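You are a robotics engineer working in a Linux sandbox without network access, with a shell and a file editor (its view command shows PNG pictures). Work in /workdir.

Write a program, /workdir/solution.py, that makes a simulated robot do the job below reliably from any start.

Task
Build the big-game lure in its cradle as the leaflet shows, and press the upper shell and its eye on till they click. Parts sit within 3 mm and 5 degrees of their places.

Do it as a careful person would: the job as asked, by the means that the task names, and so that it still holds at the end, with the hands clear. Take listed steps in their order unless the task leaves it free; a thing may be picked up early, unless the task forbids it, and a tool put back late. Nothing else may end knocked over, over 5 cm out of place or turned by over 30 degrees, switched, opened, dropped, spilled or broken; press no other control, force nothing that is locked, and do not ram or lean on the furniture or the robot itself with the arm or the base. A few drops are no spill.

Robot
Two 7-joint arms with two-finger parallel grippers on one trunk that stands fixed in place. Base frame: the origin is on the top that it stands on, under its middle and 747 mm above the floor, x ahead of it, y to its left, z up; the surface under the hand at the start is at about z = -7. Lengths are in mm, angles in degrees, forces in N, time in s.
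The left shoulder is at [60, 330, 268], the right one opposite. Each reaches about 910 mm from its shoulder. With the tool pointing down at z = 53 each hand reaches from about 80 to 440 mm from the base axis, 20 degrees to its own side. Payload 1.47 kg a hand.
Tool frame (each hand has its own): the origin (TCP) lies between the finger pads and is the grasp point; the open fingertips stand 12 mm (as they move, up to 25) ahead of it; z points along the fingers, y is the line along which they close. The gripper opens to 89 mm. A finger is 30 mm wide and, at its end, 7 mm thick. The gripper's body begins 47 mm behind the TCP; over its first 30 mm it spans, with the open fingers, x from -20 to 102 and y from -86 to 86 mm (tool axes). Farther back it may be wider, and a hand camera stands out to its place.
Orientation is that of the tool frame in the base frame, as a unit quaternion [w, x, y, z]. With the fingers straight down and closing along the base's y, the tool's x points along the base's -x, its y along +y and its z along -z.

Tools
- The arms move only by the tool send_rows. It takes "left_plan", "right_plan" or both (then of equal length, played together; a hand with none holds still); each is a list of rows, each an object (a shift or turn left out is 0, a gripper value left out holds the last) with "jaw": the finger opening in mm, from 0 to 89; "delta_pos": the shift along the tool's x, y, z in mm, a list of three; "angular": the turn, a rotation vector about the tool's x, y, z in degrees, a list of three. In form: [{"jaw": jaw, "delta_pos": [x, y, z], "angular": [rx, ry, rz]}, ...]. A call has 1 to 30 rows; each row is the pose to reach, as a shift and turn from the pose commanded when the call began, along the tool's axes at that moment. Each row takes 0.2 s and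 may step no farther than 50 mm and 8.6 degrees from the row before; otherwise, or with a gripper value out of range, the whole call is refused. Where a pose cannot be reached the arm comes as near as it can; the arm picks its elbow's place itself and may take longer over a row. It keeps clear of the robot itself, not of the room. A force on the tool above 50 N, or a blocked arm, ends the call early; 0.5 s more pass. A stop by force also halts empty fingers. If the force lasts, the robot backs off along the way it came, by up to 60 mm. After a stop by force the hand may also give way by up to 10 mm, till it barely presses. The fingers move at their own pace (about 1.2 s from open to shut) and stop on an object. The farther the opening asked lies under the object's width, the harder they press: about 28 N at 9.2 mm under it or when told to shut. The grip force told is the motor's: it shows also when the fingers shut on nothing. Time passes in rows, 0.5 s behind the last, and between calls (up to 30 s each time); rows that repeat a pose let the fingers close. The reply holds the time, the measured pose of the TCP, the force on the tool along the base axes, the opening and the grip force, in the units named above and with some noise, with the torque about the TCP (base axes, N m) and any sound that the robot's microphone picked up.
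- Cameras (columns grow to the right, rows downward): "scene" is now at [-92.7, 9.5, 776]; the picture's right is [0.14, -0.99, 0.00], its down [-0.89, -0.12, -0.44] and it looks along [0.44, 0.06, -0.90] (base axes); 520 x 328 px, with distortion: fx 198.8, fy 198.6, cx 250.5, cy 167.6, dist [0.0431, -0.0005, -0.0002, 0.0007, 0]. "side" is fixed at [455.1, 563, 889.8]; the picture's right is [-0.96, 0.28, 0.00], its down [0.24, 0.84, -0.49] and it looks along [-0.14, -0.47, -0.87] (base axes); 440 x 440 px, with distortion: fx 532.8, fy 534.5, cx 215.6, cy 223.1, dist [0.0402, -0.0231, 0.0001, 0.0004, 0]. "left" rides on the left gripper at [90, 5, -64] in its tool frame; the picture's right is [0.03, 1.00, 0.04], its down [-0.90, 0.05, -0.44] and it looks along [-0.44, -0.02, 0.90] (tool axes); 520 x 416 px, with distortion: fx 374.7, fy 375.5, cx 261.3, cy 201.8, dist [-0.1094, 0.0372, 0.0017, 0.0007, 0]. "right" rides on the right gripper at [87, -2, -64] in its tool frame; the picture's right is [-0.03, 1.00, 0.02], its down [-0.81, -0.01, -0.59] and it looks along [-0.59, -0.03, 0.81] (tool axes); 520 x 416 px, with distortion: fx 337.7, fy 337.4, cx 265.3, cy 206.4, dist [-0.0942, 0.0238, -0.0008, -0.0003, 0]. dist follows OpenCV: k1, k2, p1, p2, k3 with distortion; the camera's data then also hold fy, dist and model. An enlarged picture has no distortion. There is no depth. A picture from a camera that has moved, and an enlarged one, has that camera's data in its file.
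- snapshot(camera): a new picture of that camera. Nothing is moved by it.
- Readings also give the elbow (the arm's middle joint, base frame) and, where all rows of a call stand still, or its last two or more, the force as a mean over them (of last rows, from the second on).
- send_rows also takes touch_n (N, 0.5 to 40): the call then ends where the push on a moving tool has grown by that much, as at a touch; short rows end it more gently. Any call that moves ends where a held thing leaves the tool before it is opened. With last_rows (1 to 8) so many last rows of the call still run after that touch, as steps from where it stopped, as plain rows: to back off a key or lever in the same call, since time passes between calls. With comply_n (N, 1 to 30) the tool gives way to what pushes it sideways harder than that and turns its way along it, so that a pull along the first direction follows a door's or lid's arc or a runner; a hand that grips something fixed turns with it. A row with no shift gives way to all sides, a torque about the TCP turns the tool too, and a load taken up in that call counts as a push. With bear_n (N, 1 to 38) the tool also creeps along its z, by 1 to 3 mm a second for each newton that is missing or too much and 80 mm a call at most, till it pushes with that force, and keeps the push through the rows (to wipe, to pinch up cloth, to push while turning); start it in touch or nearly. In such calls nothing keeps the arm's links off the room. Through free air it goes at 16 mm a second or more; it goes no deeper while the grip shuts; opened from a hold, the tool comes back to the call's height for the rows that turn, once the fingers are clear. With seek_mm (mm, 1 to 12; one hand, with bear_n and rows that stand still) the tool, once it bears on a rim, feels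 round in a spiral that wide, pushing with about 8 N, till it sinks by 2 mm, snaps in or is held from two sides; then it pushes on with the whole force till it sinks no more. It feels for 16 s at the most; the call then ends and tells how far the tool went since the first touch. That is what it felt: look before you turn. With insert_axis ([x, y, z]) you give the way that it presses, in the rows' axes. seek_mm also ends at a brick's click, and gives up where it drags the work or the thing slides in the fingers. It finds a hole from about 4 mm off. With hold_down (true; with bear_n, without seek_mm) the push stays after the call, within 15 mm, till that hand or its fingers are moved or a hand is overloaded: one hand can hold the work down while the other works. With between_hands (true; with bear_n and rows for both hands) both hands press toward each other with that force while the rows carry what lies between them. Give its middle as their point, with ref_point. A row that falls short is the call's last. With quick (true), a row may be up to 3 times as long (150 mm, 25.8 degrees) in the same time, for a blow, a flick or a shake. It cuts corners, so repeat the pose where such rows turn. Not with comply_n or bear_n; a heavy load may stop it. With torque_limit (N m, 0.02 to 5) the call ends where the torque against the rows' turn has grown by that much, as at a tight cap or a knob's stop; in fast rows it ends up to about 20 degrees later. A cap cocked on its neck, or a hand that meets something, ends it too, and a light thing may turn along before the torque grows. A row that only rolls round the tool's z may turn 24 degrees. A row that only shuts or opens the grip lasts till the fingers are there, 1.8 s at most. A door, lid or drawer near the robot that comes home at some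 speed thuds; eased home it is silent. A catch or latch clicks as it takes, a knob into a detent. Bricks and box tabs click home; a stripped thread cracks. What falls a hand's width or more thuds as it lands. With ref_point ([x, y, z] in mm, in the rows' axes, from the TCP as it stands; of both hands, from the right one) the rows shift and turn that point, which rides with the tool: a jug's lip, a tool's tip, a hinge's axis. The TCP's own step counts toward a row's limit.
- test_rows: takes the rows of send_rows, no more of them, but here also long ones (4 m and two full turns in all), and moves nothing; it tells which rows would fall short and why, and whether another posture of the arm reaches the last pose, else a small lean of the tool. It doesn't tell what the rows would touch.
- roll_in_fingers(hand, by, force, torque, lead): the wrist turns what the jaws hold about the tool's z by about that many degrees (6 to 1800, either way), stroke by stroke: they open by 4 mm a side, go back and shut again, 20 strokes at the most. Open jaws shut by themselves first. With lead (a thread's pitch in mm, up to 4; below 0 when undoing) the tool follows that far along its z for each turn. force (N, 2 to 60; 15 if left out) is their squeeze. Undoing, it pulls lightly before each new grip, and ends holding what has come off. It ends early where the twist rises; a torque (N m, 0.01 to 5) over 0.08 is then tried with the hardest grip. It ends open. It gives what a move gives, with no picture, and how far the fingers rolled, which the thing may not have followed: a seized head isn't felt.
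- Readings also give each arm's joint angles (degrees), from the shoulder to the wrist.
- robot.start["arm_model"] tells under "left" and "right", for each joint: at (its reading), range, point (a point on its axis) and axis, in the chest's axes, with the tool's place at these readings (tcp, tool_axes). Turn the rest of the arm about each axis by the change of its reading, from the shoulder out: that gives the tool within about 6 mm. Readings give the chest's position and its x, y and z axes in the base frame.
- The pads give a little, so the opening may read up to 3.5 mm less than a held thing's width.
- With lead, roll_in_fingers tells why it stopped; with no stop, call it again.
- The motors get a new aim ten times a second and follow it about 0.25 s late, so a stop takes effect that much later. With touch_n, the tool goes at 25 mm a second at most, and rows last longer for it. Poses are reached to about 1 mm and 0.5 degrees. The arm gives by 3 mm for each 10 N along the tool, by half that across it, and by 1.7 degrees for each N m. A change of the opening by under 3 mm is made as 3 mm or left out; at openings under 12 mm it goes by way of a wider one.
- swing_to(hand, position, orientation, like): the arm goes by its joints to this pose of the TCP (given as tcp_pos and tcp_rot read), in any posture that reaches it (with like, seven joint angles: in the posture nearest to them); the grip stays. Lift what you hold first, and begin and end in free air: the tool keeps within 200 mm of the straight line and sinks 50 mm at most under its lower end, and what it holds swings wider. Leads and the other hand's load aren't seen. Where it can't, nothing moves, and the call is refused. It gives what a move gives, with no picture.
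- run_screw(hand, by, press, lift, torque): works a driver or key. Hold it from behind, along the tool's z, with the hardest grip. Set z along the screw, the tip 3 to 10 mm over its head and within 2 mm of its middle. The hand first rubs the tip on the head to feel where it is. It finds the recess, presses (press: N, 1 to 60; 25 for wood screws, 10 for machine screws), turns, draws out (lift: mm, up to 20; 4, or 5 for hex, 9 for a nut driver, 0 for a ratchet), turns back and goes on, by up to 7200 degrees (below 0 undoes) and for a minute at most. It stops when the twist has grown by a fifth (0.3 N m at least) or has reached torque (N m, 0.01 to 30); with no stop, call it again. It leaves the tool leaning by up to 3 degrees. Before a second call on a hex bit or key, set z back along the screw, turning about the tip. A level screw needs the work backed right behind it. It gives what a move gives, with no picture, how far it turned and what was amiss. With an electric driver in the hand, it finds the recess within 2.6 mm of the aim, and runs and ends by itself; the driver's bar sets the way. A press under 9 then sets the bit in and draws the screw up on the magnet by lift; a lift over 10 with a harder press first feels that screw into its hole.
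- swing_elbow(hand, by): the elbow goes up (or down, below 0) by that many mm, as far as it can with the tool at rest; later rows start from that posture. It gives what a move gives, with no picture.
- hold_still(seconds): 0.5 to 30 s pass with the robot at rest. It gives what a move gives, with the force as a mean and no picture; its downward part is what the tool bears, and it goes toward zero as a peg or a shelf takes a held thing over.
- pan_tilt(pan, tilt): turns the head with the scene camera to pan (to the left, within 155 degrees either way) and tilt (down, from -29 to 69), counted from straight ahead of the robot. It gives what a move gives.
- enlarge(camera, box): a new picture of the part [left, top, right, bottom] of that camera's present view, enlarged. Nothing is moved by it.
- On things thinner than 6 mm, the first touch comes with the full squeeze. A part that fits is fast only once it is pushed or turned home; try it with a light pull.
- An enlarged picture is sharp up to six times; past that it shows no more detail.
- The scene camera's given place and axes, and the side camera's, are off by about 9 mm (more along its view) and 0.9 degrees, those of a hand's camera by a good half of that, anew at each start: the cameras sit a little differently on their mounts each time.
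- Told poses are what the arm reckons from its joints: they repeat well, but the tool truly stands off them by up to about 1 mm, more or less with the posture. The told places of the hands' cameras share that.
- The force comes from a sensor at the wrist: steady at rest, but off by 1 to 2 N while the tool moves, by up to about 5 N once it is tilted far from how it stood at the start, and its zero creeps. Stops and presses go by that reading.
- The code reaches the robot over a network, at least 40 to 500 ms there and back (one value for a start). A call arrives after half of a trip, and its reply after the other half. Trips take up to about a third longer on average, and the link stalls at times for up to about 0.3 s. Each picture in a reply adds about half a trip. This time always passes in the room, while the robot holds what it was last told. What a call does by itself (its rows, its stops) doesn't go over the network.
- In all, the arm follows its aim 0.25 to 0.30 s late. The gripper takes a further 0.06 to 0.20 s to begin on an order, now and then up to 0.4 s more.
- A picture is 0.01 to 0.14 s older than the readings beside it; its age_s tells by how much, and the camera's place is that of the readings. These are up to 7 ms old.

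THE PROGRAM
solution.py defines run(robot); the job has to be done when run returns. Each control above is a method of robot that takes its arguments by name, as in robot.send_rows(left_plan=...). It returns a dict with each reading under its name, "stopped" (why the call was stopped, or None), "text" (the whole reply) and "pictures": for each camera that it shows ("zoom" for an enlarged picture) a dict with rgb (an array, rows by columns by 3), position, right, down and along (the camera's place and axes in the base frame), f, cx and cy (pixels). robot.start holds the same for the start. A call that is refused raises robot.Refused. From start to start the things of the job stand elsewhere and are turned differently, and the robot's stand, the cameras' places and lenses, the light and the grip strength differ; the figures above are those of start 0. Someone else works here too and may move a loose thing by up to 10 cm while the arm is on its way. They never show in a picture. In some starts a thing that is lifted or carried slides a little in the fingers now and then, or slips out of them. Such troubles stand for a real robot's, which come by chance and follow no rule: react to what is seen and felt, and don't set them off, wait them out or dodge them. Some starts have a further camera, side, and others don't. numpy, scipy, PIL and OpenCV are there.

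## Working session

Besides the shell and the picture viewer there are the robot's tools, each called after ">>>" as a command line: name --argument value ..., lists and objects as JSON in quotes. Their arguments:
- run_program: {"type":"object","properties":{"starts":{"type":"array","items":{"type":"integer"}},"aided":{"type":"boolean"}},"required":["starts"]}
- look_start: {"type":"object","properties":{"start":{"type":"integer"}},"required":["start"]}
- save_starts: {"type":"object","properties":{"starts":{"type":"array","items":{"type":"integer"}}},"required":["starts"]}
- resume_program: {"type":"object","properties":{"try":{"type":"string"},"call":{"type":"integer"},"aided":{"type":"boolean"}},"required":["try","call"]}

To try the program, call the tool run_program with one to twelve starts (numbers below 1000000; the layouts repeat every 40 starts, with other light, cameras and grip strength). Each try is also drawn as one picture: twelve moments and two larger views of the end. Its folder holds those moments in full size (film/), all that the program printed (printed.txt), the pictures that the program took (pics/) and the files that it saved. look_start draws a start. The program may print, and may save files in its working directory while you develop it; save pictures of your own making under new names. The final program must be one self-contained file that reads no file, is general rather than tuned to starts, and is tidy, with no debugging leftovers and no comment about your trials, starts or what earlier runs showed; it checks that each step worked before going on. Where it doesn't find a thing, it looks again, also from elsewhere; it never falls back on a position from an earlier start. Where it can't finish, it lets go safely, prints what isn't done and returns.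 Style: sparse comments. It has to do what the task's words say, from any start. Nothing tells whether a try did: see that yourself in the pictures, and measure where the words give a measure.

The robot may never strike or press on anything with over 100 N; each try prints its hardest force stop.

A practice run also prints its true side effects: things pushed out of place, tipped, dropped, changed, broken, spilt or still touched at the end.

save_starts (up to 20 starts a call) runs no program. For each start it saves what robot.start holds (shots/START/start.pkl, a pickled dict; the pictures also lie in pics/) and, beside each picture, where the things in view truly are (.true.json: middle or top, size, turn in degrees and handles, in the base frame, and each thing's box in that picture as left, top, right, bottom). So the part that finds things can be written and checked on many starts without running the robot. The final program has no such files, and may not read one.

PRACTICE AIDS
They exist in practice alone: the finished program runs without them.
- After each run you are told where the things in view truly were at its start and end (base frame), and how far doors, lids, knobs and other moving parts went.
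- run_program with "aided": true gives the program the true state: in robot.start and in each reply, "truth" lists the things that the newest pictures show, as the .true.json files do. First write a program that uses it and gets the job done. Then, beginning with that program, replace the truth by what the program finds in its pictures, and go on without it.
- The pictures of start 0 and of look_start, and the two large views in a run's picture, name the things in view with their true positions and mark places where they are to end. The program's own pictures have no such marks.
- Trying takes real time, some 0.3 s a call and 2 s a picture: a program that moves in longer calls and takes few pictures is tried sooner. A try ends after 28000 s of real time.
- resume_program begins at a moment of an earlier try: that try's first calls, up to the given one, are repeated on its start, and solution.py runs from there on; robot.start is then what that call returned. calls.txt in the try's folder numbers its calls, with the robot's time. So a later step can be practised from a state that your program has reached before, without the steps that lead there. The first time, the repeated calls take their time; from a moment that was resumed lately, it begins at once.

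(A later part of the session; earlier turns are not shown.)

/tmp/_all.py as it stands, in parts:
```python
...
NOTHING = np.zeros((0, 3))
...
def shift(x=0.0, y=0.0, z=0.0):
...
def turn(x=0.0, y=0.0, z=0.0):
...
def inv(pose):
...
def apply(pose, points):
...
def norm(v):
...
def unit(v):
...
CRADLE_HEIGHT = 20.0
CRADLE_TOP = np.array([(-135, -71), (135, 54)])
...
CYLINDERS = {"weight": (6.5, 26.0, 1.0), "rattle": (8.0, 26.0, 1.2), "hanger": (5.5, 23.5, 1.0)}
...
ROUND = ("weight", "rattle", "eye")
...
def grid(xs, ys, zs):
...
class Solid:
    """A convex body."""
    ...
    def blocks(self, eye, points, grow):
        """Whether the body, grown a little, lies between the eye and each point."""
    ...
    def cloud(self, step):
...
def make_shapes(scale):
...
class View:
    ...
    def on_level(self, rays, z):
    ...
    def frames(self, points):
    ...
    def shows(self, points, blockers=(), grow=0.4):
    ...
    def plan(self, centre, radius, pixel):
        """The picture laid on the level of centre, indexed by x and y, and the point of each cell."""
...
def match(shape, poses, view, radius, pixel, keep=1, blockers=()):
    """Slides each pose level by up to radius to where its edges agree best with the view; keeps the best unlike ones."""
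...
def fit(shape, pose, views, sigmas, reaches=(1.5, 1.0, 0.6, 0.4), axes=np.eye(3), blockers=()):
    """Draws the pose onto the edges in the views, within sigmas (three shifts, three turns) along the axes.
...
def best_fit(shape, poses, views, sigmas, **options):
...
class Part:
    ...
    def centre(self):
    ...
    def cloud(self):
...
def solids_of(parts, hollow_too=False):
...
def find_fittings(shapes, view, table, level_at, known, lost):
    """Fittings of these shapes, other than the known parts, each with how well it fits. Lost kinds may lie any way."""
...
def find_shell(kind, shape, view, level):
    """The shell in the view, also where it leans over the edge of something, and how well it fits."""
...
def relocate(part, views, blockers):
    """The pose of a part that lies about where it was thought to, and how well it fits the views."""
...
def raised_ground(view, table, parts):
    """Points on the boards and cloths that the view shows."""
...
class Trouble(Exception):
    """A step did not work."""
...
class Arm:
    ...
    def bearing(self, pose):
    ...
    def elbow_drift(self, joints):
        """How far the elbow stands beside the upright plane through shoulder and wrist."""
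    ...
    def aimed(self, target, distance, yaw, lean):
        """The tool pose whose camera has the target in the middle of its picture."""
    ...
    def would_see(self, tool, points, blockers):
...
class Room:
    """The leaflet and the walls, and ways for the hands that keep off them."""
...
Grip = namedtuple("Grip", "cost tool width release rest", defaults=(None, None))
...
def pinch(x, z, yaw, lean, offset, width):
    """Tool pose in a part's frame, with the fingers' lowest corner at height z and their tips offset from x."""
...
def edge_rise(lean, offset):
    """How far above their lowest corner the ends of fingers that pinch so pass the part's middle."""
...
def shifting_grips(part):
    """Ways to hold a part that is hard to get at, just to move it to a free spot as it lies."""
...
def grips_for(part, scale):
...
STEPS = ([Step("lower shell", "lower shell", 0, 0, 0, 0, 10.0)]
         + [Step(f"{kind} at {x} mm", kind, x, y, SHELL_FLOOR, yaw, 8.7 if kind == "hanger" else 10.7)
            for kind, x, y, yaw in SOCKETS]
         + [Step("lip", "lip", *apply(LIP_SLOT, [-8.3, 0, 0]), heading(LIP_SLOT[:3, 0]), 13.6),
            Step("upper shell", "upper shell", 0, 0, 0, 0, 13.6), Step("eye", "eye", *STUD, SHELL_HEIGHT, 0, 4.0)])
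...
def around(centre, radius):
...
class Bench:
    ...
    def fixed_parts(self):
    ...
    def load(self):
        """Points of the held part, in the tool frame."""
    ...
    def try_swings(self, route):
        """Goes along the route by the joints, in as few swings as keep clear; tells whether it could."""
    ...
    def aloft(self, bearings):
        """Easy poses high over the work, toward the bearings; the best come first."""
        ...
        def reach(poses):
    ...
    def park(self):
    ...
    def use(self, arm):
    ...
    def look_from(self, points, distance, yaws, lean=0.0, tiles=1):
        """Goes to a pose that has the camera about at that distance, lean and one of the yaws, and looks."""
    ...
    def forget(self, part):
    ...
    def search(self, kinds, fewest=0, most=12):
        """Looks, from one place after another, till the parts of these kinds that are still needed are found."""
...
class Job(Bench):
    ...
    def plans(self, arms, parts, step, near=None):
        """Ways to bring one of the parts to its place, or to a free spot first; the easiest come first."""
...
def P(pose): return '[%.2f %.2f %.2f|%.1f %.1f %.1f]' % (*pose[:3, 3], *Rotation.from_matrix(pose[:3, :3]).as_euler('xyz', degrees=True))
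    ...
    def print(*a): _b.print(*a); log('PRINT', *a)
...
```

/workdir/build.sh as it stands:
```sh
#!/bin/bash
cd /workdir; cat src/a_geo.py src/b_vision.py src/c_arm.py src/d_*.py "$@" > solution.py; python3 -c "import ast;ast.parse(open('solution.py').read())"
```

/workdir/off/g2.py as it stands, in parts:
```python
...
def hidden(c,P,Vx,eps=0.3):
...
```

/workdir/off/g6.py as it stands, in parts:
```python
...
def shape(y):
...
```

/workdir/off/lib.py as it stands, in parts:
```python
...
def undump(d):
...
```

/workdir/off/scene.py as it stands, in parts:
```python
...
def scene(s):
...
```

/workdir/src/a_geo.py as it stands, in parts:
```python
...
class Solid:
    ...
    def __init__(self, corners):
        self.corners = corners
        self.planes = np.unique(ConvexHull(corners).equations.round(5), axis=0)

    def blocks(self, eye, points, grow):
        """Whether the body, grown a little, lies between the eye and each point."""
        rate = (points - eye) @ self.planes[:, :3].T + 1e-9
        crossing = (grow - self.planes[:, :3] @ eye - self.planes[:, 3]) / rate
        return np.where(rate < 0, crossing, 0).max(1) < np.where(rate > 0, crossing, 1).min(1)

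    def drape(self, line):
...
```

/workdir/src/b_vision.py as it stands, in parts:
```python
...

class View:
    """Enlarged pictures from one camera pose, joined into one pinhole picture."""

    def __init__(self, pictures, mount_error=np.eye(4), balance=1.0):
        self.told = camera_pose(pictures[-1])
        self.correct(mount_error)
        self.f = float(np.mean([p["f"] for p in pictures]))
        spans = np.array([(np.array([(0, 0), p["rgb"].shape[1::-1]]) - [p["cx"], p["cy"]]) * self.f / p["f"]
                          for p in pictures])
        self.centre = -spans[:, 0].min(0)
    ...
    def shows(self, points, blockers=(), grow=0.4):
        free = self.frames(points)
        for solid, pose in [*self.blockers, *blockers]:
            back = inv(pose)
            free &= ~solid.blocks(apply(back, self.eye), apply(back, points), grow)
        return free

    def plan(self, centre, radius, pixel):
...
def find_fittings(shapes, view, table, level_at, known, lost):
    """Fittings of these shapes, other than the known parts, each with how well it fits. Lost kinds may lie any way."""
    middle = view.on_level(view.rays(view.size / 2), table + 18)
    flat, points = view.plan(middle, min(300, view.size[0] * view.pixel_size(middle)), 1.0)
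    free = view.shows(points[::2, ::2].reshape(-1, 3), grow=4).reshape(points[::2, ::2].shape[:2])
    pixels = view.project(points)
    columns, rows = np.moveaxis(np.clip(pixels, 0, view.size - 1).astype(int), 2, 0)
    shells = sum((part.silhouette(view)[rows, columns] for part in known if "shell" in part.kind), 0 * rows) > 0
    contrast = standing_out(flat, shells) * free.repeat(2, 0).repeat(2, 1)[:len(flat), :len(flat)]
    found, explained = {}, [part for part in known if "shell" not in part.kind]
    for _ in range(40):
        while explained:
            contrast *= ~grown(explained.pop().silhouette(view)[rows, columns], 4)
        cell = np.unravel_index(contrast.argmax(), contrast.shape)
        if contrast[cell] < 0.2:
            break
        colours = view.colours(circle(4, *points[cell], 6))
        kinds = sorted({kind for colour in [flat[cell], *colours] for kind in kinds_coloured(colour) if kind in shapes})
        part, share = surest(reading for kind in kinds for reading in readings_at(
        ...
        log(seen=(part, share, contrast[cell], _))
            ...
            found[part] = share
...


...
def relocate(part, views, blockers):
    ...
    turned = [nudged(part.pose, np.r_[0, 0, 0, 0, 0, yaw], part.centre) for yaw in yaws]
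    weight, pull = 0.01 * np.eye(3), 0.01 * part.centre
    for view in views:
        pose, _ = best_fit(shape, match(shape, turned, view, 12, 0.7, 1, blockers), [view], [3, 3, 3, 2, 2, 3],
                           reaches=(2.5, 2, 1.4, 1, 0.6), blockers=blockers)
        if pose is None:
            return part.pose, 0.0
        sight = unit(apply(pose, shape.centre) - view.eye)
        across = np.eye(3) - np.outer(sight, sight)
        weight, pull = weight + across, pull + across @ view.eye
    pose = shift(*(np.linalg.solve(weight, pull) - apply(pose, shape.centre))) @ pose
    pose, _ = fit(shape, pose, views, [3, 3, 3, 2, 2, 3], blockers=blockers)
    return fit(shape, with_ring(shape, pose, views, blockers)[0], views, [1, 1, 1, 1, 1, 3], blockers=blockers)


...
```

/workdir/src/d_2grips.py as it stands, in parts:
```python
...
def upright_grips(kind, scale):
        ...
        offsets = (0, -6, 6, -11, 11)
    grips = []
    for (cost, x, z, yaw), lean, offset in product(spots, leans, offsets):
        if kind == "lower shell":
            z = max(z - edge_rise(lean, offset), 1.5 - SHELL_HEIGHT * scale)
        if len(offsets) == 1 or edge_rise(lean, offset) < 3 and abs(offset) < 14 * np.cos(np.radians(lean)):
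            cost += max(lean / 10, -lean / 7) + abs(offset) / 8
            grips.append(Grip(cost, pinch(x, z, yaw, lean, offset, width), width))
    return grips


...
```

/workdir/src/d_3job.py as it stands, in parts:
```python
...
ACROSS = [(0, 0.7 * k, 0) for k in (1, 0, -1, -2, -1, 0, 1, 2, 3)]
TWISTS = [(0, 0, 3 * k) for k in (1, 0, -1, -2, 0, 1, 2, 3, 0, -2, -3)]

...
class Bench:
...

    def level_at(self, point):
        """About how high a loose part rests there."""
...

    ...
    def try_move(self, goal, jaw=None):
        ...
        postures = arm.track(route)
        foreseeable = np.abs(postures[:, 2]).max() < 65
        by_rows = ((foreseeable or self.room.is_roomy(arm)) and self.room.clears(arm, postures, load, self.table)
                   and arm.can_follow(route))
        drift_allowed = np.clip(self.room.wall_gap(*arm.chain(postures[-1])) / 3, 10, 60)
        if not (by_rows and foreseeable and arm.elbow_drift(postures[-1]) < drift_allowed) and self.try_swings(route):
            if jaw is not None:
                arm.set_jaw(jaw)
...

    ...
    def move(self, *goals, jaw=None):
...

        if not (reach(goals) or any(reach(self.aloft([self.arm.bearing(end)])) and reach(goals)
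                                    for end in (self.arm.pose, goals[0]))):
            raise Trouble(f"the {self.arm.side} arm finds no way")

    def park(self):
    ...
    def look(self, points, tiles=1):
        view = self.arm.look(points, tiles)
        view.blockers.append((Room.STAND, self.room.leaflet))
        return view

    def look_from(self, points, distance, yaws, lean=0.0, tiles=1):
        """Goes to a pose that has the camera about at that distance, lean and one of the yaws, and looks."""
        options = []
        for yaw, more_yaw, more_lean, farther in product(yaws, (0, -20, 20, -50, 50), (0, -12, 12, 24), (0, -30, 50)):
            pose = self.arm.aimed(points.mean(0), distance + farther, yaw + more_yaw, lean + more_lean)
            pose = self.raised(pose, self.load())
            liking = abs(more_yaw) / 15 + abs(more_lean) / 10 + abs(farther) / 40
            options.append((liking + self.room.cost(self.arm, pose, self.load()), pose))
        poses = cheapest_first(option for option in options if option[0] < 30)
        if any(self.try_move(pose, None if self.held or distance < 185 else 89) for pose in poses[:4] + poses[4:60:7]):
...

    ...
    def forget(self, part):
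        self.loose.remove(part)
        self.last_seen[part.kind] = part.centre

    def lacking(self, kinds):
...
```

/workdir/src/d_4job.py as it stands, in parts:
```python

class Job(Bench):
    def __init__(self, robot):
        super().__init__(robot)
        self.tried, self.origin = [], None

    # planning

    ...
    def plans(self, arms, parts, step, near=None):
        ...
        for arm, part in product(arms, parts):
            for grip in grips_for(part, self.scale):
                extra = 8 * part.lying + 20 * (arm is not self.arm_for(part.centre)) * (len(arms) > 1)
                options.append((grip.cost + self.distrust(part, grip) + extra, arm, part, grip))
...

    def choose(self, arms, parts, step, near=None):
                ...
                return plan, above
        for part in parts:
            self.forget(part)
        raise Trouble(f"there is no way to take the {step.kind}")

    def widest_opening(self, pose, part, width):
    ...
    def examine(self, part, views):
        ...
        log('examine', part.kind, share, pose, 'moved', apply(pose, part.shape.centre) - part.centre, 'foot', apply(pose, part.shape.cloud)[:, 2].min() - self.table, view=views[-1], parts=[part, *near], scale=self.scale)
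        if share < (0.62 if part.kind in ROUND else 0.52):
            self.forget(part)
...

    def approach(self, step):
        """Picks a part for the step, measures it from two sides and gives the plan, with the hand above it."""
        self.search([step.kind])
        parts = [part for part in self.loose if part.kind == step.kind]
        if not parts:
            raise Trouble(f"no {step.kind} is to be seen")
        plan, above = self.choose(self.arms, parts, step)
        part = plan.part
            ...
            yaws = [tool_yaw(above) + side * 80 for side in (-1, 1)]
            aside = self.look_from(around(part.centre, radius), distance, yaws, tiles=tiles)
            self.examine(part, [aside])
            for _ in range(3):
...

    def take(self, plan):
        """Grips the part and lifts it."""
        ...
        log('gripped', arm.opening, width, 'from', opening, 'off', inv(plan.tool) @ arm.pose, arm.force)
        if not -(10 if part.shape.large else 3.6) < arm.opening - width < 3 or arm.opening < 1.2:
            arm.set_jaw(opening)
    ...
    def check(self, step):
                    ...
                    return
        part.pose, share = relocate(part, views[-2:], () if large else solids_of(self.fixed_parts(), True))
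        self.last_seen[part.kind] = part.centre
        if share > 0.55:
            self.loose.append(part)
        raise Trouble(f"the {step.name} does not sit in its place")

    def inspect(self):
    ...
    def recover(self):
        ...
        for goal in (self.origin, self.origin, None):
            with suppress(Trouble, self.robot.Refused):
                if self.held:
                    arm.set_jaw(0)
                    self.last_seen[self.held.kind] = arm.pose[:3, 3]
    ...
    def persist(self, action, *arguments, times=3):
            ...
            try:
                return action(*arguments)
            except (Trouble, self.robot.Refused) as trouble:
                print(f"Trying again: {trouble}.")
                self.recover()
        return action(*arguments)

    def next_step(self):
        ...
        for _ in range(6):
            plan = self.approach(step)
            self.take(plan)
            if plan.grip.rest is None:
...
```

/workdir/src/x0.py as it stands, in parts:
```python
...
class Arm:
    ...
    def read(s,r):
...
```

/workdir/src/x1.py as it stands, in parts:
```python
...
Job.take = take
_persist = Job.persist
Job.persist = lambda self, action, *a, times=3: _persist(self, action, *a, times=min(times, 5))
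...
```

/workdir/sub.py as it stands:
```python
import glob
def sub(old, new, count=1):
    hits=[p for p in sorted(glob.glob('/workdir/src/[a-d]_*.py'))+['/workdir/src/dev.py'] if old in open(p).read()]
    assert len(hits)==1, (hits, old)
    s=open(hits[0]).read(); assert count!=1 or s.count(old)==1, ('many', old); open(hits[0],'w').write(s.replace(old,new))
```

View /workdir/v/show.png

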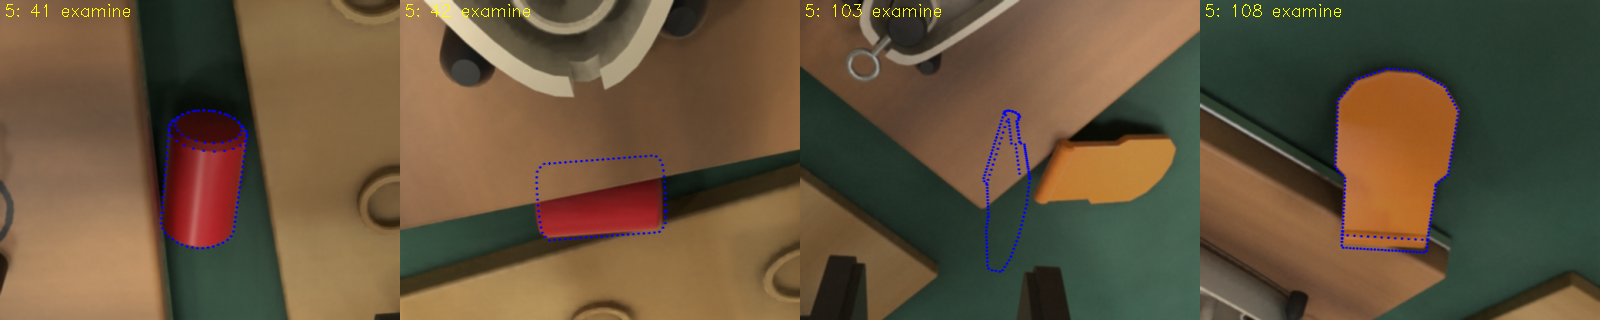

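```bash
cd /workdir; python3 - <<'E'
import pickle
m, ch, calls = pickle.load(open('/workdir/runs/021_start5/calls.pkl','rb'))
n=0
for c in calls:
    t = c['before']['t']
    if 2117 < t < 2140:
        if c['name']=='test_rows':
            n+=1
            if n<5 or n in (27,28,52): print('  T', len(c['args']['left_plan']), c['after']['text'][:330].replace('\n',' '), c['args']['left_plan'][0])
        elif 'refused' in c: print(t, c['name'], c['refused'][:150], [round(x) for x in c['args'].get('position',[])])
        else: print(t, c['name'], c['after']['left_tcp_pos'], c['after']['left_joint angles'], c['after']['stopped'])
print(m['left']['range'])
E
```

```text
2117.5 send_rows [280.7, 97.0, 99.9] [43.8, -16.2, 2.8, 157.1, 1.6, 39.0, 67.1] None
  T 5 every row is in reach {'delta_pos': [-6.154, 30.143, -2.619], 'angular': [-3.587, 13.684, 30.304]}
2119.6 swing_to it found no way there; nothing moved [298, 6, 104]
2119.6 send_rows [305.1, -36.4, 105.0] [-0.9, 41.3, 23.9, 124.5, -111.1, -50.1, 24.6] None
2125.4 send_rows [308.2, -54.8, 106.5] [9.7, 56.4, 20.4, 98.4, -125.5, -67.6, 34.0] None
  T 9 left hand would fall short: row 2, 3, 4, 5, 6, 7, 8, 9 (row 2: joint 5, 6 at its end (1 is at the shoulder); short by 11.0 mm and 15.0 degrees; another posture of the arm reaches the last pose) {'delta_pos': [37.262, 48.213, -5.104], 'angular': [-29.058, -7.817, 12.879]}
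  T 9 left hand would fall short: row 2, 3, 4, 5, 6, 7, 8, 9 (row 2: joint 5, 6 at its end (1 is at the shoulder); short by 14.0 mm and 16.0 degrees; another posture of the arm reaches the last pose) {'delta_pos': [40.304, 45.126, -2.262], 'angular': [-29.058, -7.817, 12.879]}
  T 9 left hand would fall short: row 2, 3, 4, 5, 6, 7, 8, 9 (row 2: joint 5, 6 at its end (1 is at the shoulder); short by 11.0 mm and 15.0 degrees; another posture of the arm reaches the last pose) {'delta_pos': [37.255, 48.21, -5.139], 'angular': [-29.049, -7.817, 12.875]}
2126.9 send_rows [308.2, -54.8, 106.7] [9.7, 56.4, 20.4, 98.5, -125.4, -67.5, 34.0] None
2129.8 send_rows [308.2, -54.8, 106.7] [9.7, 56.4, 20.4, 98.5, -125.4, -67.5, 34.0] None
2130.9 swing_to it found no way there; nothing moved [286, 72, 104]
2130.9 send_rows [308.2, -54.8, 106.7] [9.7, 56.4, 20.4, 98.5, -125.4, -67.5, 34.0] None
2133.8 send_rows [308.2, -54.8, 106.7] [9.7, 56.4, 20.4, 98.5, -125.4, -67.5, 34.0] None
2135.0 swing_to it found no way there; nothing moved [286, 72, 104]
2135.0 send_rows [308.2, -54.8, 106.7] [9.7, 56.4, 20.4, 98.5, -125.4, -67.5, 34.0] None
2137.9 send_rows [308.2, -54.8, 106.7] [9.7, 56.4, 20.4, 98.5, -125.4, -67.5, 34.0] None
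  T 7 left hand would fall short: row 2, 3, 4, 7 (row 2: joint 5, 6 at its end (1 is at the shoulder); short by 21.0 mm and 11.0 degrees; another posture of the arm reaches the last pose) {'delta_pos': [26.613, 58.378, -44.307], 'angular': [-29.275, -9.927, 13.593]}
  T 7 left hand would fall short: row 2, 3, 4, 5, 7 (row 2: joint 5, 6 at its end (1 is at the shoulder); short by 31.0 mm and 16.0 degrees; another posture of the arm reaches the last pose) {'delta_pos': [28.738, 58.003, -48.149], 'angular': [-29.275, -9.927, 13.593]}
  T 9 left hand would fall short: row 2, 3, 4, 5, 6, 7, 8, 9 (row 2: joint 5, 6 at its end (1 is at the shoulder); short by 14.0 mm and 16.0 degrees; another posture of the arm reaches the last pose) {'delta_pos': [39.907, 45.249, -2.786], 'angular': [-29.189, -7.763, 12.86]}
2139.0 send_rows [392.4, 292.3, 200.8] [66.5, 10.9, -62.3, 115.3, -175.1, -60.3, -89.2] None
[[-175.0, 175.0], [-116.0, 118.0], [-175.0, 175.0], [-3.0, 181.0], [-175.0, 175.0], [-95.0, 178.0], [-175.0, 175.0]]
```

```bash
cd /workdir; cat > off/t_mem.py <<'E'
exec(open('/workdir/off/lib.py').read())
import resource, tracemalloc
D = load('021_start19')
print([(i, d['tag']) for i, d in enumerate(D[:6])])
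d3, d1 = D[3], D[1]; del D
tracemalloc.start()
sh = make_shapes(d1['scale']); print('shapes', tracemalloc.get_traced_memory()[1]/1e6); tracemalloc.reset_peak()
v = undump(d3); t=time.time(); r = find_shell('lower shell', sh['lower shell'], v, d3['table'] + 7); print('shell', r[1], time.time()-t, tracemalloc.get_traced_memory()[1]/1e6); tracemalloc.reset_peak()
v = undump(d1); t=time.time(); r = find_fittings({k: sh[k] for k in ('weight','rattle','hanger','lip','eye')}, v, d1['table'], lambda p: d1['table']+6, [], []); print('fit', len(r), time.time()-t, tracemalloc.get_traced_memory()[1]/1e6); tracemalloc.reset_peak()
v = undump(d3); g = raised_ground(v, d1['table'], [Part(k, sh[k], shift(300,200,0)) for k in ('upper shell', 'lower shell')]); print('ground', tracemalloc.get_traced_memory()[1]/1e6, [len(sh[k].solids[0].planes) for k in sh])
E
python3 off/t_mem.py; dmesg 2>/dev/null | tail -3
```

```text
[(0, 'scene'), (1, 'survey'), (2, 'survey'), (3, 'survey'), (4, 'examine'), (5, 'examine')]
shapes 57.420956
shell 0.7896342398668629 4.627695560455322 51.647327
fit 10 40.93917202949524 122.38304
ground 1479.862864 [146, 146, 146, 50, 722, 1442, 12, 194]
```

```bash
cd /workdir; cat > /tmp/ed1.py <<'E'
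from sub import sub
sub('''        self.planes = np.unique(ConvexHull(corners).equations.round(5), axis=0)
''', '''        self.planes = np.unique(ConvexHull(corners).equations.round(5), axis=0)
        self.centre = corners.mean(0)
        self.radius = norm(corners - self.centre).max()
''')
sub('''        rate = (points - eye) @ self.planes[:, :3].T + 1e-9
        crossing = (grow - self.planes[:, :3] @ eye - self.planes[:, 3]) / rate
        return np.where(rate < 0, crossing, 0).max(1) < np.where(rate > 0, crossing, 1).min(1)
''', '''        hit = norm(np.cross(unit(points - eye), self.centre - eye)) < self.radius + 2 * abs(grow)
        rate = (points[hit] - eye) @ self.planes[:, :3].T + 1e-9
        crossing = (grow - self.planes[:, :3] @ eye - self.planes[:, 3]) / rate
        hit[hit] = np.where(rate < 0, crossing, 0).max(1) < np.where(rate > 0, crossing, 1).min(1)
        return hit
''')
sub('''    weight, pull = 0.01 * np.eye(3), 0.01 * part.centre
    for view in views:
        pose, _ = best_fit(shape, match(shape, turned, view, 12, 0.7, 1, blockers), [view], [3, 3, 3, 2, 2, 3],
                           reaches=(2.5, 2, 1.4, 1, 0.6), blockers=blockers)
        if pose is None:
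            return part.pose, 0.0
        sight = unit(apply(pose, shape.centre) - view.eye)
        across = np.eye(3) - np.outer(sight, sight)
        weight, pull = weight + across, pull + across @ view.eye
    pose = shift(*(np.linalg.solve(weight, pull) - apply(pose, shape.centre))) @ pose
    pose, _ = fit(shape, pose, views, [3, 3, 3, 2, 2, 3], blockers=blockers)
''', '''    sigmas, reaches = [3, 3, 3, 2, 2, 3], (2.5, 2, 1.4, 1, 0.6)
    weight, pull, along_sights = 0.01 * np.eye(3), 0.01 * part.centre, []
    for view in views:
        pose, _ = best_fit(shape, match(shape, turned, view, 12, 0.7, 1, blockers), [view], sigmas,
                           reaches=reaches, blockers=blockers)
        if pose is None:
            return part.pose, 0.0
        sight = unit(apply(pose, shape.centre) - view.eye)
        across = np.eye(3) - np.outer(sight, sight)
        weight, pull = weight + across, pull + across @ view.eye
        along_sights += [shift(*(depth * sight)) @ pose for depth in range(-8, 9, 4)]
    pose = shift(*(np.linalg.solve(weight, pull) - apply(pose, shape.centre))) @ pose
    pose, share = fit(shape, pose, views, sigmas, blockers=blockers)
    if share < 0.7 and len(views) > 1:
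        other, merit = best_fit(shape, along_sights, views, sigmas, blockers=blockers)
        pose = other if merit > share + 0.06 else pose
''')
sub("TWISTS = [(0, 0, 3 * k) for k in (1, 0, -1, -2, 0, 1, 2, 3, 0, -2, -3)]", "TWISTS = [(0, 0, 3 * k) for k in (1, 0, -1, -2, 0, 1, 2, 3, 1, -1, -3)]")
sub('''    free = view.shows(points[::2, ::2].reshape(-1, 3), grow=4).reshape(points[::2, ::2].shape[:2])
''', '''    coarse = view.on_level(points[::2, ::2] - view.eye, table + 28)
    free = view.shows(coarse.reshape(-1, 3), grow=4).reshape(coarse.shape[:2])
''')
sub('''    def level_at(self, point):''', '''    def slab(self):
        """The cradle's board, as a thing that hides what lies beside it."""
        return Solid(grid(*CRADLE_TOP.T, (-2.5, -CRADLE_HEIGHT)) * self.scale), self.cradle

    def level_at(self, point):''')
sub('''        view.blockers.append((Room.STAND, self.room.leaflet))
''', '''        view.blockers.append((Room.STAND, self.room.leaflet))
        if self.arm in self.tables:
            view.blockers.append(self.slab())
''')
sub('''        if not (reach(goals) or any(reach(self.aloft([self.arm.bearing(end)])) and reach(goals)
                                    for end in (self.arm.pose, goals[0]))):
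            raise Trouble(f"the {self.arm.side} arm finds no way")
''', '''        def detours():
            yield self.aloft([self.arm.bearing(self.arm.pose)])
            yield [shift(z=rise) @ self.arm.pose for rise in (220, 150, 80) if self.arm.pose[2, 3] + rise < 420]
            yield self.aloft([self.arm.bearing(self.arm.pose)])
            yield self.aloft([self.arm.bearing(goals[0])])

        if not (reach(goals) or any(reach(poses) and reach(goals) for poses in detours())):
            raise Trouble(f"the {self.arm.side} arm finds no way")
''')
sub('''        foreseeable = np.abs(postures[:, 2]).max() < 65
''', '''        foreseeable = np.abs(postures[:, 2]).max() < 65 or np.ptp(postures, axis=0).max() < 5
''')
sub('''        if not (by_rows and foreseeable and arm.elbow_drift(postures[-1]) < drift_allowed) and self.try_swings(route):
''', '''        ends_well = foreseeable and arm.elbow_drift(postures[-1]) < drift_allowed and postures[-1, 5] > -20
        if not (by_rows and ends_well) and self.try_swings(route):
''')
sub('''    grips = []
    for yaw, lean, offset in product((0, 180, 90, -90), (0, -20, 20, 40), (0, -7, 7, -12, 12)):
        width, z = size[0 if yaw % 180 else 1], max(size[2] / 8, size[2] - 23)
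        apt = width > 10 and not (yaw % 180 and (part.kind == "hanger" or part.kind in ROUND and abs(up[2]) > 0.7))
        if apt and edge_rise(lean, offset) < min(0.3 * size[2], 8) and abs(offset) < 14 * np.cos(np.radians(lean)):
            cost = 15 + abs(lean) / 10 + abs(offset) / 8 + (yaw % 180 > 0)
            grips.append(Grip(cost, inv(rest) @ pinch(0, z, yaw, lean, offset, width), width, rest, rest))
    return grips
''', '''    depth, ends, grips = max(size[2] / 8, size[2] - 23), [(rest, rest)], []
    if part.kind == "lip" and abs(rest[2, 0]) > 0.7:
        ends = [tuple(shift(0, side * size[2] / 2, z) @ turn(x=side * tilt) @ rest for z, tilt in ((1, 50), (2.6, 90)))
                for side in (-1, 1)]
    for yaw, lean, offset, shallow in product((0, 180, 90, -90), (0, -20, 20, 40), (0, -7, 7, -12, 12, -20, 20), (0, 1)):
        width, length = size[:2] if yaw % 180 else size[1::-1]
        closing = (turn(z=-yaw) @ rest)[1, :3]
        if part.kind == "hanger" and abs(closing[0]) > 0.7 or part.kind in ROUND and abs(up[2]) > 0.7 and yaw % 180:
            continue
        overhang = 8 * (part.kind in CYLINDERS and length > 1.5 * width and abs(up[2]) < 0.7)
        z = depth + shallow * size[2] / 4
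        if (width > 10 and z + edge_rise(lean, offset) < depth + min(0.3 * size[2], 8) and size[2] > 6 * shallow
                and abs(offset) < 14 * np.cos(np.radians(lean)) + overhang):
            cost = 15 + abs(lean) / 10 + abs(offset) / 8 + (yaw % 180 > 0) + 5 * shallow + 4 * (abs(offset) > 14)
            grips += [Grip(cost, inv(rest) @ pinch(0, z, yaw, lean, offset, width), width, *end) for end in ends]
    return grips
''')
sub('''class Job(Bench):
''', '''class Cornered(Trouble):
    """No grip fits the parts where they lie."""

    def __init__(self, kind, parts):
        super().__init__(f"there is no way to take the {kind}")
        self.parts = parts


class Lost(Trouble):
    """A part is nowhere to be found, so that trying again is of no use."""


class Job(Bench):
''')
sub('''            for grip in grips_for(part, self.scale):
''', '''            for grip in grips_for(part, self.scale) if part.kind == step.kind else shifting_grips(part):
''')
sub('''        for part in parts:
            self.forget(part)
        raise Trouble(f"there is no way to take the {step.kind}")
''', '''        raise Cornered(step.kind, parts)
''')
sub('''    def approach(self, step):
        """Picks a part for the step, measures it from two sides and gives the plan, with the hand above it."""
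        self.search([step.kind])
        parts = [part for part in self.loose if part.kind == step.kind]
        if not parts:
            raise Trouble(f"no {step.kind} is to be seen")
        plan, above''', '''    def open_sides(self, part, distance, yaws):
        """Those of the yaws from which nothing hides the part, if there are any."""
        others = [other for other in self.loose + self.fixed_parts() if other is not part]
        poses = [self.arm.aimed(part.centre, distance, yaw, 0) for yaw in yaws]
        seen = [self.arm.would_see(pose, part.cloud()[::9], [self.slab(), *solids_of(others)]).mean() for pose in poses]
        return [yaw for yaw, share in zip(yaws, seen) if share > 0.75]

    def approach(self, parts, step):
        """Picks one of the parts, measures it from two sides and gives the plan, with the hand above it."""
        plan, above''')
sub('''            aside = self.look_from(around(part.centre, radius), distance, yaws, tiles=tiles)
''', '''            try:
                aside = self.look_from(around(part.centre, radius), distance, self.open_sides(part, distance, yaws), tiles=tiles)
            except Trouble:
                aside = self.look_from(around(part.centre, radius), distance, yaws, tiles=tiles)
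''')
sub('''    def take(self, plan):''', '''    def go_for(self, step):
        """Approaches a part for the step, or else a neighbour that may be in its way; gives the plan."""
        for _ in range(2):
            self.search([step.kind])
            parts = [part for part in self.loose if part.kind == step.kind]
            if parts:
                break
        else:
            raise Lost(f"no {step.kind} is to be seen")
        try:
            return self.approach(parts, step)
        except Cornered as cornered:
            body = KDTree(np.concatenate([part.cloud() for part in cornered.parts]))
            others = [other for other in self.loose if other not in cornered.parts and not other.shape.large]
            with suppress(Cornered):
                return self.approach([other for other in others if body.query(other.cloud())[0].min() < 25], step)
            for part in cornered.parts:
                self.forget(part)
            raise

    def take(self, plan):''')
sub("            plan = self.approach(step)\n", "            plan = self.go_for(step)\n")
sub('''        self.loose.remove(part)
        self.last_seen[part.kind] = part.centre
''', '''        self.loose = [other for other in self.loose if other is not part]
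        self.last_seen[part.kind] = part.centre
''')
sub("        if share < (0.62 if part.kind in ROUND else 0.52):", "        if share < (0.62 if part.kind in ROUND else 0.46 if part.kind == \"lip\" else 0.52):")
sub('''                return action(*arguments)
            except (Trouble, self.robot.Refused) as trouble:
''', '''                return action(*arguments)
            except Lost:
                raise
            except self.mishaps as trouble:
''')
sub('''        except (Trouble, self.robot.Refused) as trouble:
            print(f"Giving up''', '''        except self.mishaps as trouble:
            print(f"Giving up''')
sub('''        with suppress(Trouble, self.robot.Refused):
            self.park()
        undone''', '''        with suppress(*self.mishaps):
            self.park()
        undone''')
sub('''            with suppress(Trouble, self.robot.Refused):
                if self.held:''', '''            with suppress(*self.mishaps):
                if self.held:''')
sub('''        self.tried, self.origin = [], None
''', '''        self.tried, self.origin = [], None
        self.mishaps = (Trouble, robot.Refused, ValueError, cv2.error)
''')
sub('''        part.pose, share = relocate(part, views[-2:], () if large else solids_of(self.fixed_parts(), True))
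        self.last_seen[part.kind] = part.centre
        if share > 0.55:
            self.loose.append(part)
''', '''        self.last_seen[part.kind] = part.centre
        if views:
            part.pose, share = relocate(part, views[-2:], () if large else solids_of(self.fixed_parts(), True))
            self.loose += [part] if share > 0.55 else []
''')
E
PYTHONPATH=. python3 /tmp/ed1.py; cat off/t_fall.py; sed -n 1,30p off/t_plan.py
```

```text
exec(open('/workdir/off/scene.py').read())
cases = {'lip': ('lip', turn(x=90)), 'han': ('hanger', turn(x=90)), 'wei': ('weight', turn(x=90)), 'inv': ('eye', turn(x=180)), 'edge': ('eye', turn(x=90)), 'eye': ('eye', np.eye(4))}
for case in sys.argv[1].split(','):
    kind, rest = cases[case]; out = []; t0 = time.time()
    for s in eval(sys.argv[2]):
        j = scene(s); rng = np.random.default_rng(s); step = [st for st in STEPS if st.kind == kind][-1]; j.arm = j.right
        p = next((p for p in j.loose if p.kind == kind), None)
        if p is None: continue
        for st in STEPS[:STEPS.index(step)]:
            j.built.append(st); q = next((q for q in j.loose if q.kind == st.kind and q is not p), None)
            if q: j.loose.remove(q)
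        c0 = p.centre
        while True:
            c = c0 + (j.lure[:3, 3] - c0) * rng.choice([0, rng.uniform(0, 1)]) + rng.normal(0, 25, 3)
            p.pose = shift(*c) @ turn(z=rng.uniform(0, 360)) @ rest @ shift(*-p.shape.centre)
            things, surf = j.obstacles(p); pts = p.cloud()
            hs = np.array([max([j.table] + list(surf[k, 2])) for k in KDTree(surf[:, :2]).query_ball_point(pts[::4, :2], 4)])
            if np.ptp(hs) < 1 and KDTree(things[:, :2]).query(pts[:, :2])[0].min() > 1: break
        p.pose[2, 3] += hs[0] - pts[:, 2].min(); o = []
        for _ in range(4):
            pl = next(j.plans(j.arms, [p], step), None)
            if pl is None: o.append('NONE'); break
            o.append(f"{'S' if pl.grip.rest is not None and pl.grip.rest is pl.grip.release else ''}{pl.arm.side[0].upper()}{pl.cost:.0f}" + '!' * int(pl.cost > 70))
            if pl.grip.rest is None: break
            p.pose = pl.goal @ inv(pl.grip.release) @ pl.grip.rest
        out.append(f"{s}:" + ','.join(o))
    print(case, *out, '%.0fs' % (time.time() - t0), flush=True)
exec(open('/workdir/off/lib.py').read())
NAMES = {'brass weight': 'weight', 'lure rattle': 'rattle', 'hook hanger': 'hanger', 'diving lip': 'lip', 'lure eye': 'eye', 'lower lure shell': 'lower shell', 'upper lure shell': 'upper shell'}
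class R: pass
for s in map(int, sys.argv[1:]):
    r = R(); r.start = pickle.load(open(f'shots/{s}/start.pkl', 'rb')); j = Job(r); TT = truth(s)['things']
    c = [t for t in TT if 'cradle' in t['name']][0]; j.scale = c['size'][0] / 270; j.shapes = make_shapes(j.scale); j.table = c['foot_top_z'][0]
    j.cradle = shift(*c['centre'][:2], j.table + 20 * j.scale) @ turn(z=c['yaw']) @ shift(0, 8.6 * j.scale); j.lure = j.cradle @ shift(z=17 * j.scale)
    j.room = Room(View([r.start['pictures']['scene']]), j.table)
    for t in TT:
        if 'leaflet' in t['name']: j.room.leaflet = shift(*t['centre'][:2], j.table) @ turn(z=t['yaw'] + 90) @ shift(-96)
        if 'board' in t['name']: j.ground = np.r_[j.ground, apply(shift(*t['centre'][:2], j.table + 9) @ turn(z=t['yaw']), grid(np.arange(-t['size'][0] / 2, t['size'][0] / 2, 3), np.arange(-t['size'][1] / 2, t['size'][1] / 2, 3), [0]))]
        if t['name'] in NAMES:
            k = NAMES[t['name']]; sh = j.shapes[k]; rest = turn(z=t['yaw']) @ (turn(x=90) if t['tilt'] > 60 else np.eye(4))
            p = j.part(k, shift(*t['centre']) @ rest @ shift(*-(sh.cloud.min(0) + sh.cloud.max(0)) / 2))
            p.pose[2, 3] += (j.table + 9 if 'shell' in k else t['foot_top_z'][0]) - p.cloud()[:, 2].min(); j.loose.append(p)
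    o = []; t0 = time.time(); j.arm = j.left
    for step in STEPS:
        p = next(j.plans(j.arms, [p for p in j.loose if p.kind == step.kind], step), None)
        if p is None: o.append("-"); j.built.append(step); continue
        j.arm = p.arm
        o.append(f"{step.kind[:2]}{'L' if p.part.lying else ''}{'S' if p.grip.rest is not None and p.grip.rest is p.grip.release else ''}{p.arm.side[0].upper()}{p.cost:.0f}" + (f"/{angle_between(p.tool[:3, 2], -UP):.0f}" if p.tool[2, 2] > -0.999 else ''))
        j.loose.remove(p.part); j.built.append(step)
    print(s, *o, '%.0fs' % (time.time() - t0), flush=True)
```

```bash
cd /workdir; cat > /tmp/ed2.py <<'E'
from sub import sub
sub('''    def open_sides(self, part, distance, yaws):
        """Those of the yaws from which nothing hides the part, if there are any."""
        others = [other for other in self.loose + self.fixed_parts() if other is not part]
        poses = [self.arm.aimed(part.centre, distance, yaw, 0) for yaw in yaws]
        seen = [self.arm.would_see(pose, part.cloud()[::9], [self.slab(), *solids_of(others)]).mean() for pose in poses]
        return [yaw for yaw, share in zip(yaws, seen) if share > 0.75]

''', '')
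sub('''            try:
                aside = self.look_from(around(part.centre, radius), distance, self.open_sides(part, distance, yaws), tiles=tiles)
            except Trouble:
                aside = self.look_from(around(part.centre, radius), distance, yaws, tiles=tiles)
''', '''            aside = self.look_from(around(part.centre, radius), distance, yaws, tiles=tiles, subject=part)
''')
sub('''    def look_from(self, points, distance, yaws, lean=0.0, tiles=1):
        """Goes to a pose that has the camera about at that distance, lean and one of the yaws, and looks."""
        options = []
''', '''    def look_from(self, points, distance, yaws, lean=0.0, tiles=1, subject=None):
        """Goes to a pose that has the camera about at that distance, lean and one of the yaws, and looks."""
        options, body, blockers = [], NOTHING, []
        if subject and not subject.shape.large:
            others = [other for other in self.loose + self.fixed_parts() if other is not subject]
            body, blockers = subject.cloud()[::9], [self.slab(), *solids_of(others)]
''')
sub('''            liking = abs(more_yaw) / 15 + abs(more_lean) / 10 + abs(farther) / 40
            options.append((liking + self.room.cost(self.arm, pose, self.load()), pose))
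''', '''            cost = abs(more_yaw) / 15 + abs(more_lean) / 10 + abs(farther) / 40
            cost += 15 * hidden((pose @ self.arm.mount)[:3, 3], body, blockers).sum() / max(len(body), 1)
            options.append((cost + self.room.cost(self.arm, pose, self.load()), pose))
''')
sub('''        free = self.frames(points)
        for solid, pose in [*self.blockers, *blockers]:
            back = inv(pose)
            free &= ~solid.blocks(apply(back, self.eye), apply(back, points), grow)
        return free
''', '''        return self.frames(points) & ~hidden(self.eye, points, [*self.blockers, *blockers], grow)
''')
sub('''class View:
''', '''def hidden(eye, points, blockers, grow=0.4):
    """Which of the points the blockers, solids with their poses, hide from the eye."""
    hit = np.zeros(len(points), bool)
    for solid, pose in blockers:
        back = inv(pose)
        hit |= solid.blocks(apply(back, eye), apply(back, points), grow)
    return hit


class View:
''')
sub('''        if (width > 10 and z + edge_rise(lean, offset) < depth + min(0.3 * size[2], 8) and size[2] > 6 * shallow
                and abs(offset) < 14 * np.cos(np.radians(lean)) + overhang):
''', '''        if (width > 10 and z + edge_rise(lean, offset) < depth + min(0.3 * size[2], 8)
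                and abs(offset) < 14 * np.cos(np.radians(lean)) + overhang):
''')
sub('''    for yaw, lean, offset, shallow in product((0, 180, 90, -90), (0, -20, 20, 40), (0, -7, 7, -12, 12, -20, 20), (0, 1)):
''', '''    for yaw, lean, offset, shallow in product((0, 180, 90, -90), (0, -20, 20, 40), (0, -7, 7, -12, 12, -20, 20),
                                              range(1 + (part.kind in CYLINDERS))):
''')
sub("-(10 if part.shape.large else 3.6) <", "-(10 if width > 30 else 3.6) <")
E
PYTHONPATH=. python3 /tmp/ed2.py; cat > off/t_32.py <<'E'
exec(open('/workdir/off/scene.py').read())
D = load('021_start11'); sh = make_shapes(D[33]['scale'])['weight']
for a, b in ((26, 27), (33, 34)):
    t = time.time(); pose, share = relocate(Part('weight', sh, D[b]['parts'][0][1]), [undump(D[a]), undump(D[b])], []); print(share, apply(pose, sh.centre), time.time() - t)
D = load('021_start5'); sh = make_shapes(D[41]['scale'])['rattle']; j = scene(5); vs = [undump(D[41]), undump(D[42])]
for v in vs: v.blockers.append(j.slab())
pose, share = relocate(Part('rattle', sh, D[42]['parts'][0][1]), vs, []); print(share, apply(pose, sh.centre))
for run, s, i in (('021_start32', 32, 29), ('021_start34', 34, 23)):
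    D = load(run); j = scene(s); d = D[i]; v = undump(d); j.built = STEPS[:3]; j.arm = j.right
    print('table', j.table, d['table']); v.blockers.append(j.slab())
    dz = d['table'] - j.table; j.table += dz; j.cradle = d['parts'][0][1]; j.lure = d['parts'][1][1]; j.ground[:, 2] += dz
    t = time.time(); f = find_fittings({k: j.shapes[k] for k in ('weight','rattle','hanger','lip','eye')}, v, j.table, j.level_at, j.fixed_parts(), ['weight'])
    print([(p.kind, p.centre.round(), round(m, 2)) for p, m in f.items()], time.time() - t)
    j.loose = list(f); ws = [p for p in f if p.kind == 'weight']
    t = time.time()
    for pl in islice(j.plans(j.arms, ws, STEPS[3]), 3): print(pl.cost, P(pl.part.pose), P(pl.tool), P(pl.grip.tool), time.time() - t)
E
python3 off/t_32.py; python3 off/t_mem.py
```

```text
0.6367748545593083 [ 410.81 -255.82   -0.48] 0.20827126502990723
0.8617931817340837 [ 407.73 -254.39    0.07] 0.20715856552124023
[(0, 'scene'), (1, 'survey'), (2, 'survey'), (3, 'survey'), (4, 'examine'), (5, 'examine')]
shapes 57.422497
shell 0.7896342398668629 4.551266431808472 51.656708
fit 10 51.846656799316406 124.561982
ground 210.27138 [146, 146, 146, 50, 722, 1442, 12, 194]Traceback (most recent call last):
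  File "/workdir/off/t_32.py", line 5, in <module>
    D = load('021_start5'); sh = make_shapes(D[41]['scale'])['rattle']; j = scene(5); vs = [undump(D[41]), undump(D[42])]
                                                                            ~~~~~^^^
  File "<string>", line 5, in scene
  File "/tmp/_all.py", line 1582, in __init__
    self.mishaps = (Trouble, robot.Refused, ValueError, cv2.error)
                             ^^^^^^^^^^^^^
AttributeError: 'R' object has no attribute 'Refused'
```

```bash
cd /workdir; sed -i 's/^class R: pass/class R: Refused = KeyError/' off/scene.py off/t_plan.py; python3 off/t_32.py | tail -n +3
```

```text
0.9035331732784986 [ 272.52 -184.93    5.61]
table -6.0 -5.150974994461247
[('rattle', array([ 242., -460.,   13.]), np.float64(0.79)), ('rattle', array([ 191., -358.,   16.]), np.float64(0.88)), ('hanger', array([ 150., -424.,    8.]), np.float64(0.87)), ('lip', array([ 277., -462.,   18.]), np.float64(0.83)), ('hanger', array([ 212., -518.,    7.]), np.float64(0.82)), ('eye', array([ 180., -485.,    9.]), np.float64(0.95)), ('weight', array([ 299., -519.,    4.]), np.float64(0.68)), ('hanger', array([ 279., -522.,    7.]), np.float64(0.82))] 27.80353879928589
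22.07250214094773 [294.32 -530.30 -1.97|-61.8 5.7 -18.6] [302.07 -510.77 33.57|180.0 -18.1 68.4] [-21.48 0.00 35.26|180.0 -80.0 0.0] 0.4766108989715576
40.85495391371005 [294.32 -530.30 -1.97|-61.8 5.7 -18.6] [301.80 -511.45 31.35|-180.0 28.1 -111.6] [-19.86 0.00 -6.42|180.0 -90.0 0.0] 5.615556716918945
40.854969513349424 [294.32 -530.30 -1.97|-61.8 5.7 -18.6] [301.80 -511.45 31.35|180.0 28.1 -111.6] [-19.86 -0.00 33.58|-0.0 90.0 0.0] 5.6157567501068115
table 0.0 0.0730241668834779
[('hanger', array([ 378., -160.,   16.]), np.float64(0.85))] 15.656930208206177
```

```bash
cd /workdir; python3 - <<'E'
s = open('src/x1.py').read()
s = s[:s.index('_persist = Job.persist')]
open('src/x1.py','w').write(s)
E
python3 off/t_plan.py 31 25 3 2>&1 | cut -c1-200; python3 off/t_fall.py lip,han,wei "range(1,40,5)"; ./build.sh src/x1.py src/dev.py; cp -r src bak/src_022
```

```text
31 loL2 weR0 weR3/10 weR5/20 raR1/10 raR13/30 haR2/10 haR9/10 haR3/10 liR2/10 upL1 eyR6/20 13s
25 loL0 weR1 weR3/10 weLR25 raR1 raR2/10 haR3/10 haR6/10 haR0 liR4/20 upL0 eyR2/10 14s
3 loL0 weR0 weR1 weR5/20 raR1/10 raR6/30 haR0 haR2 haR4/10 liR1/10 upL1 eyR5/20 9s
lip 1:R14,L2 6:R10,R1 11:R12,L2 16:R8,L1 21:R11,L2 26:R11,L1 31:R12,R2 36:R13,R1 11s
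han 1:R10,L2 6:R9,R0 11:R10,R1 16:R10,L1 21:R10,L0 26:R15,L0 31:R14,R0 36:R10,R0 13s
wei 1:R10,L1 6:R10,R2 11:SR35,R8,L2 16:R9,L0 21:R10,L2 26:R10,L1 31:SR36,R9,R1 36:R10,R1 53s
```

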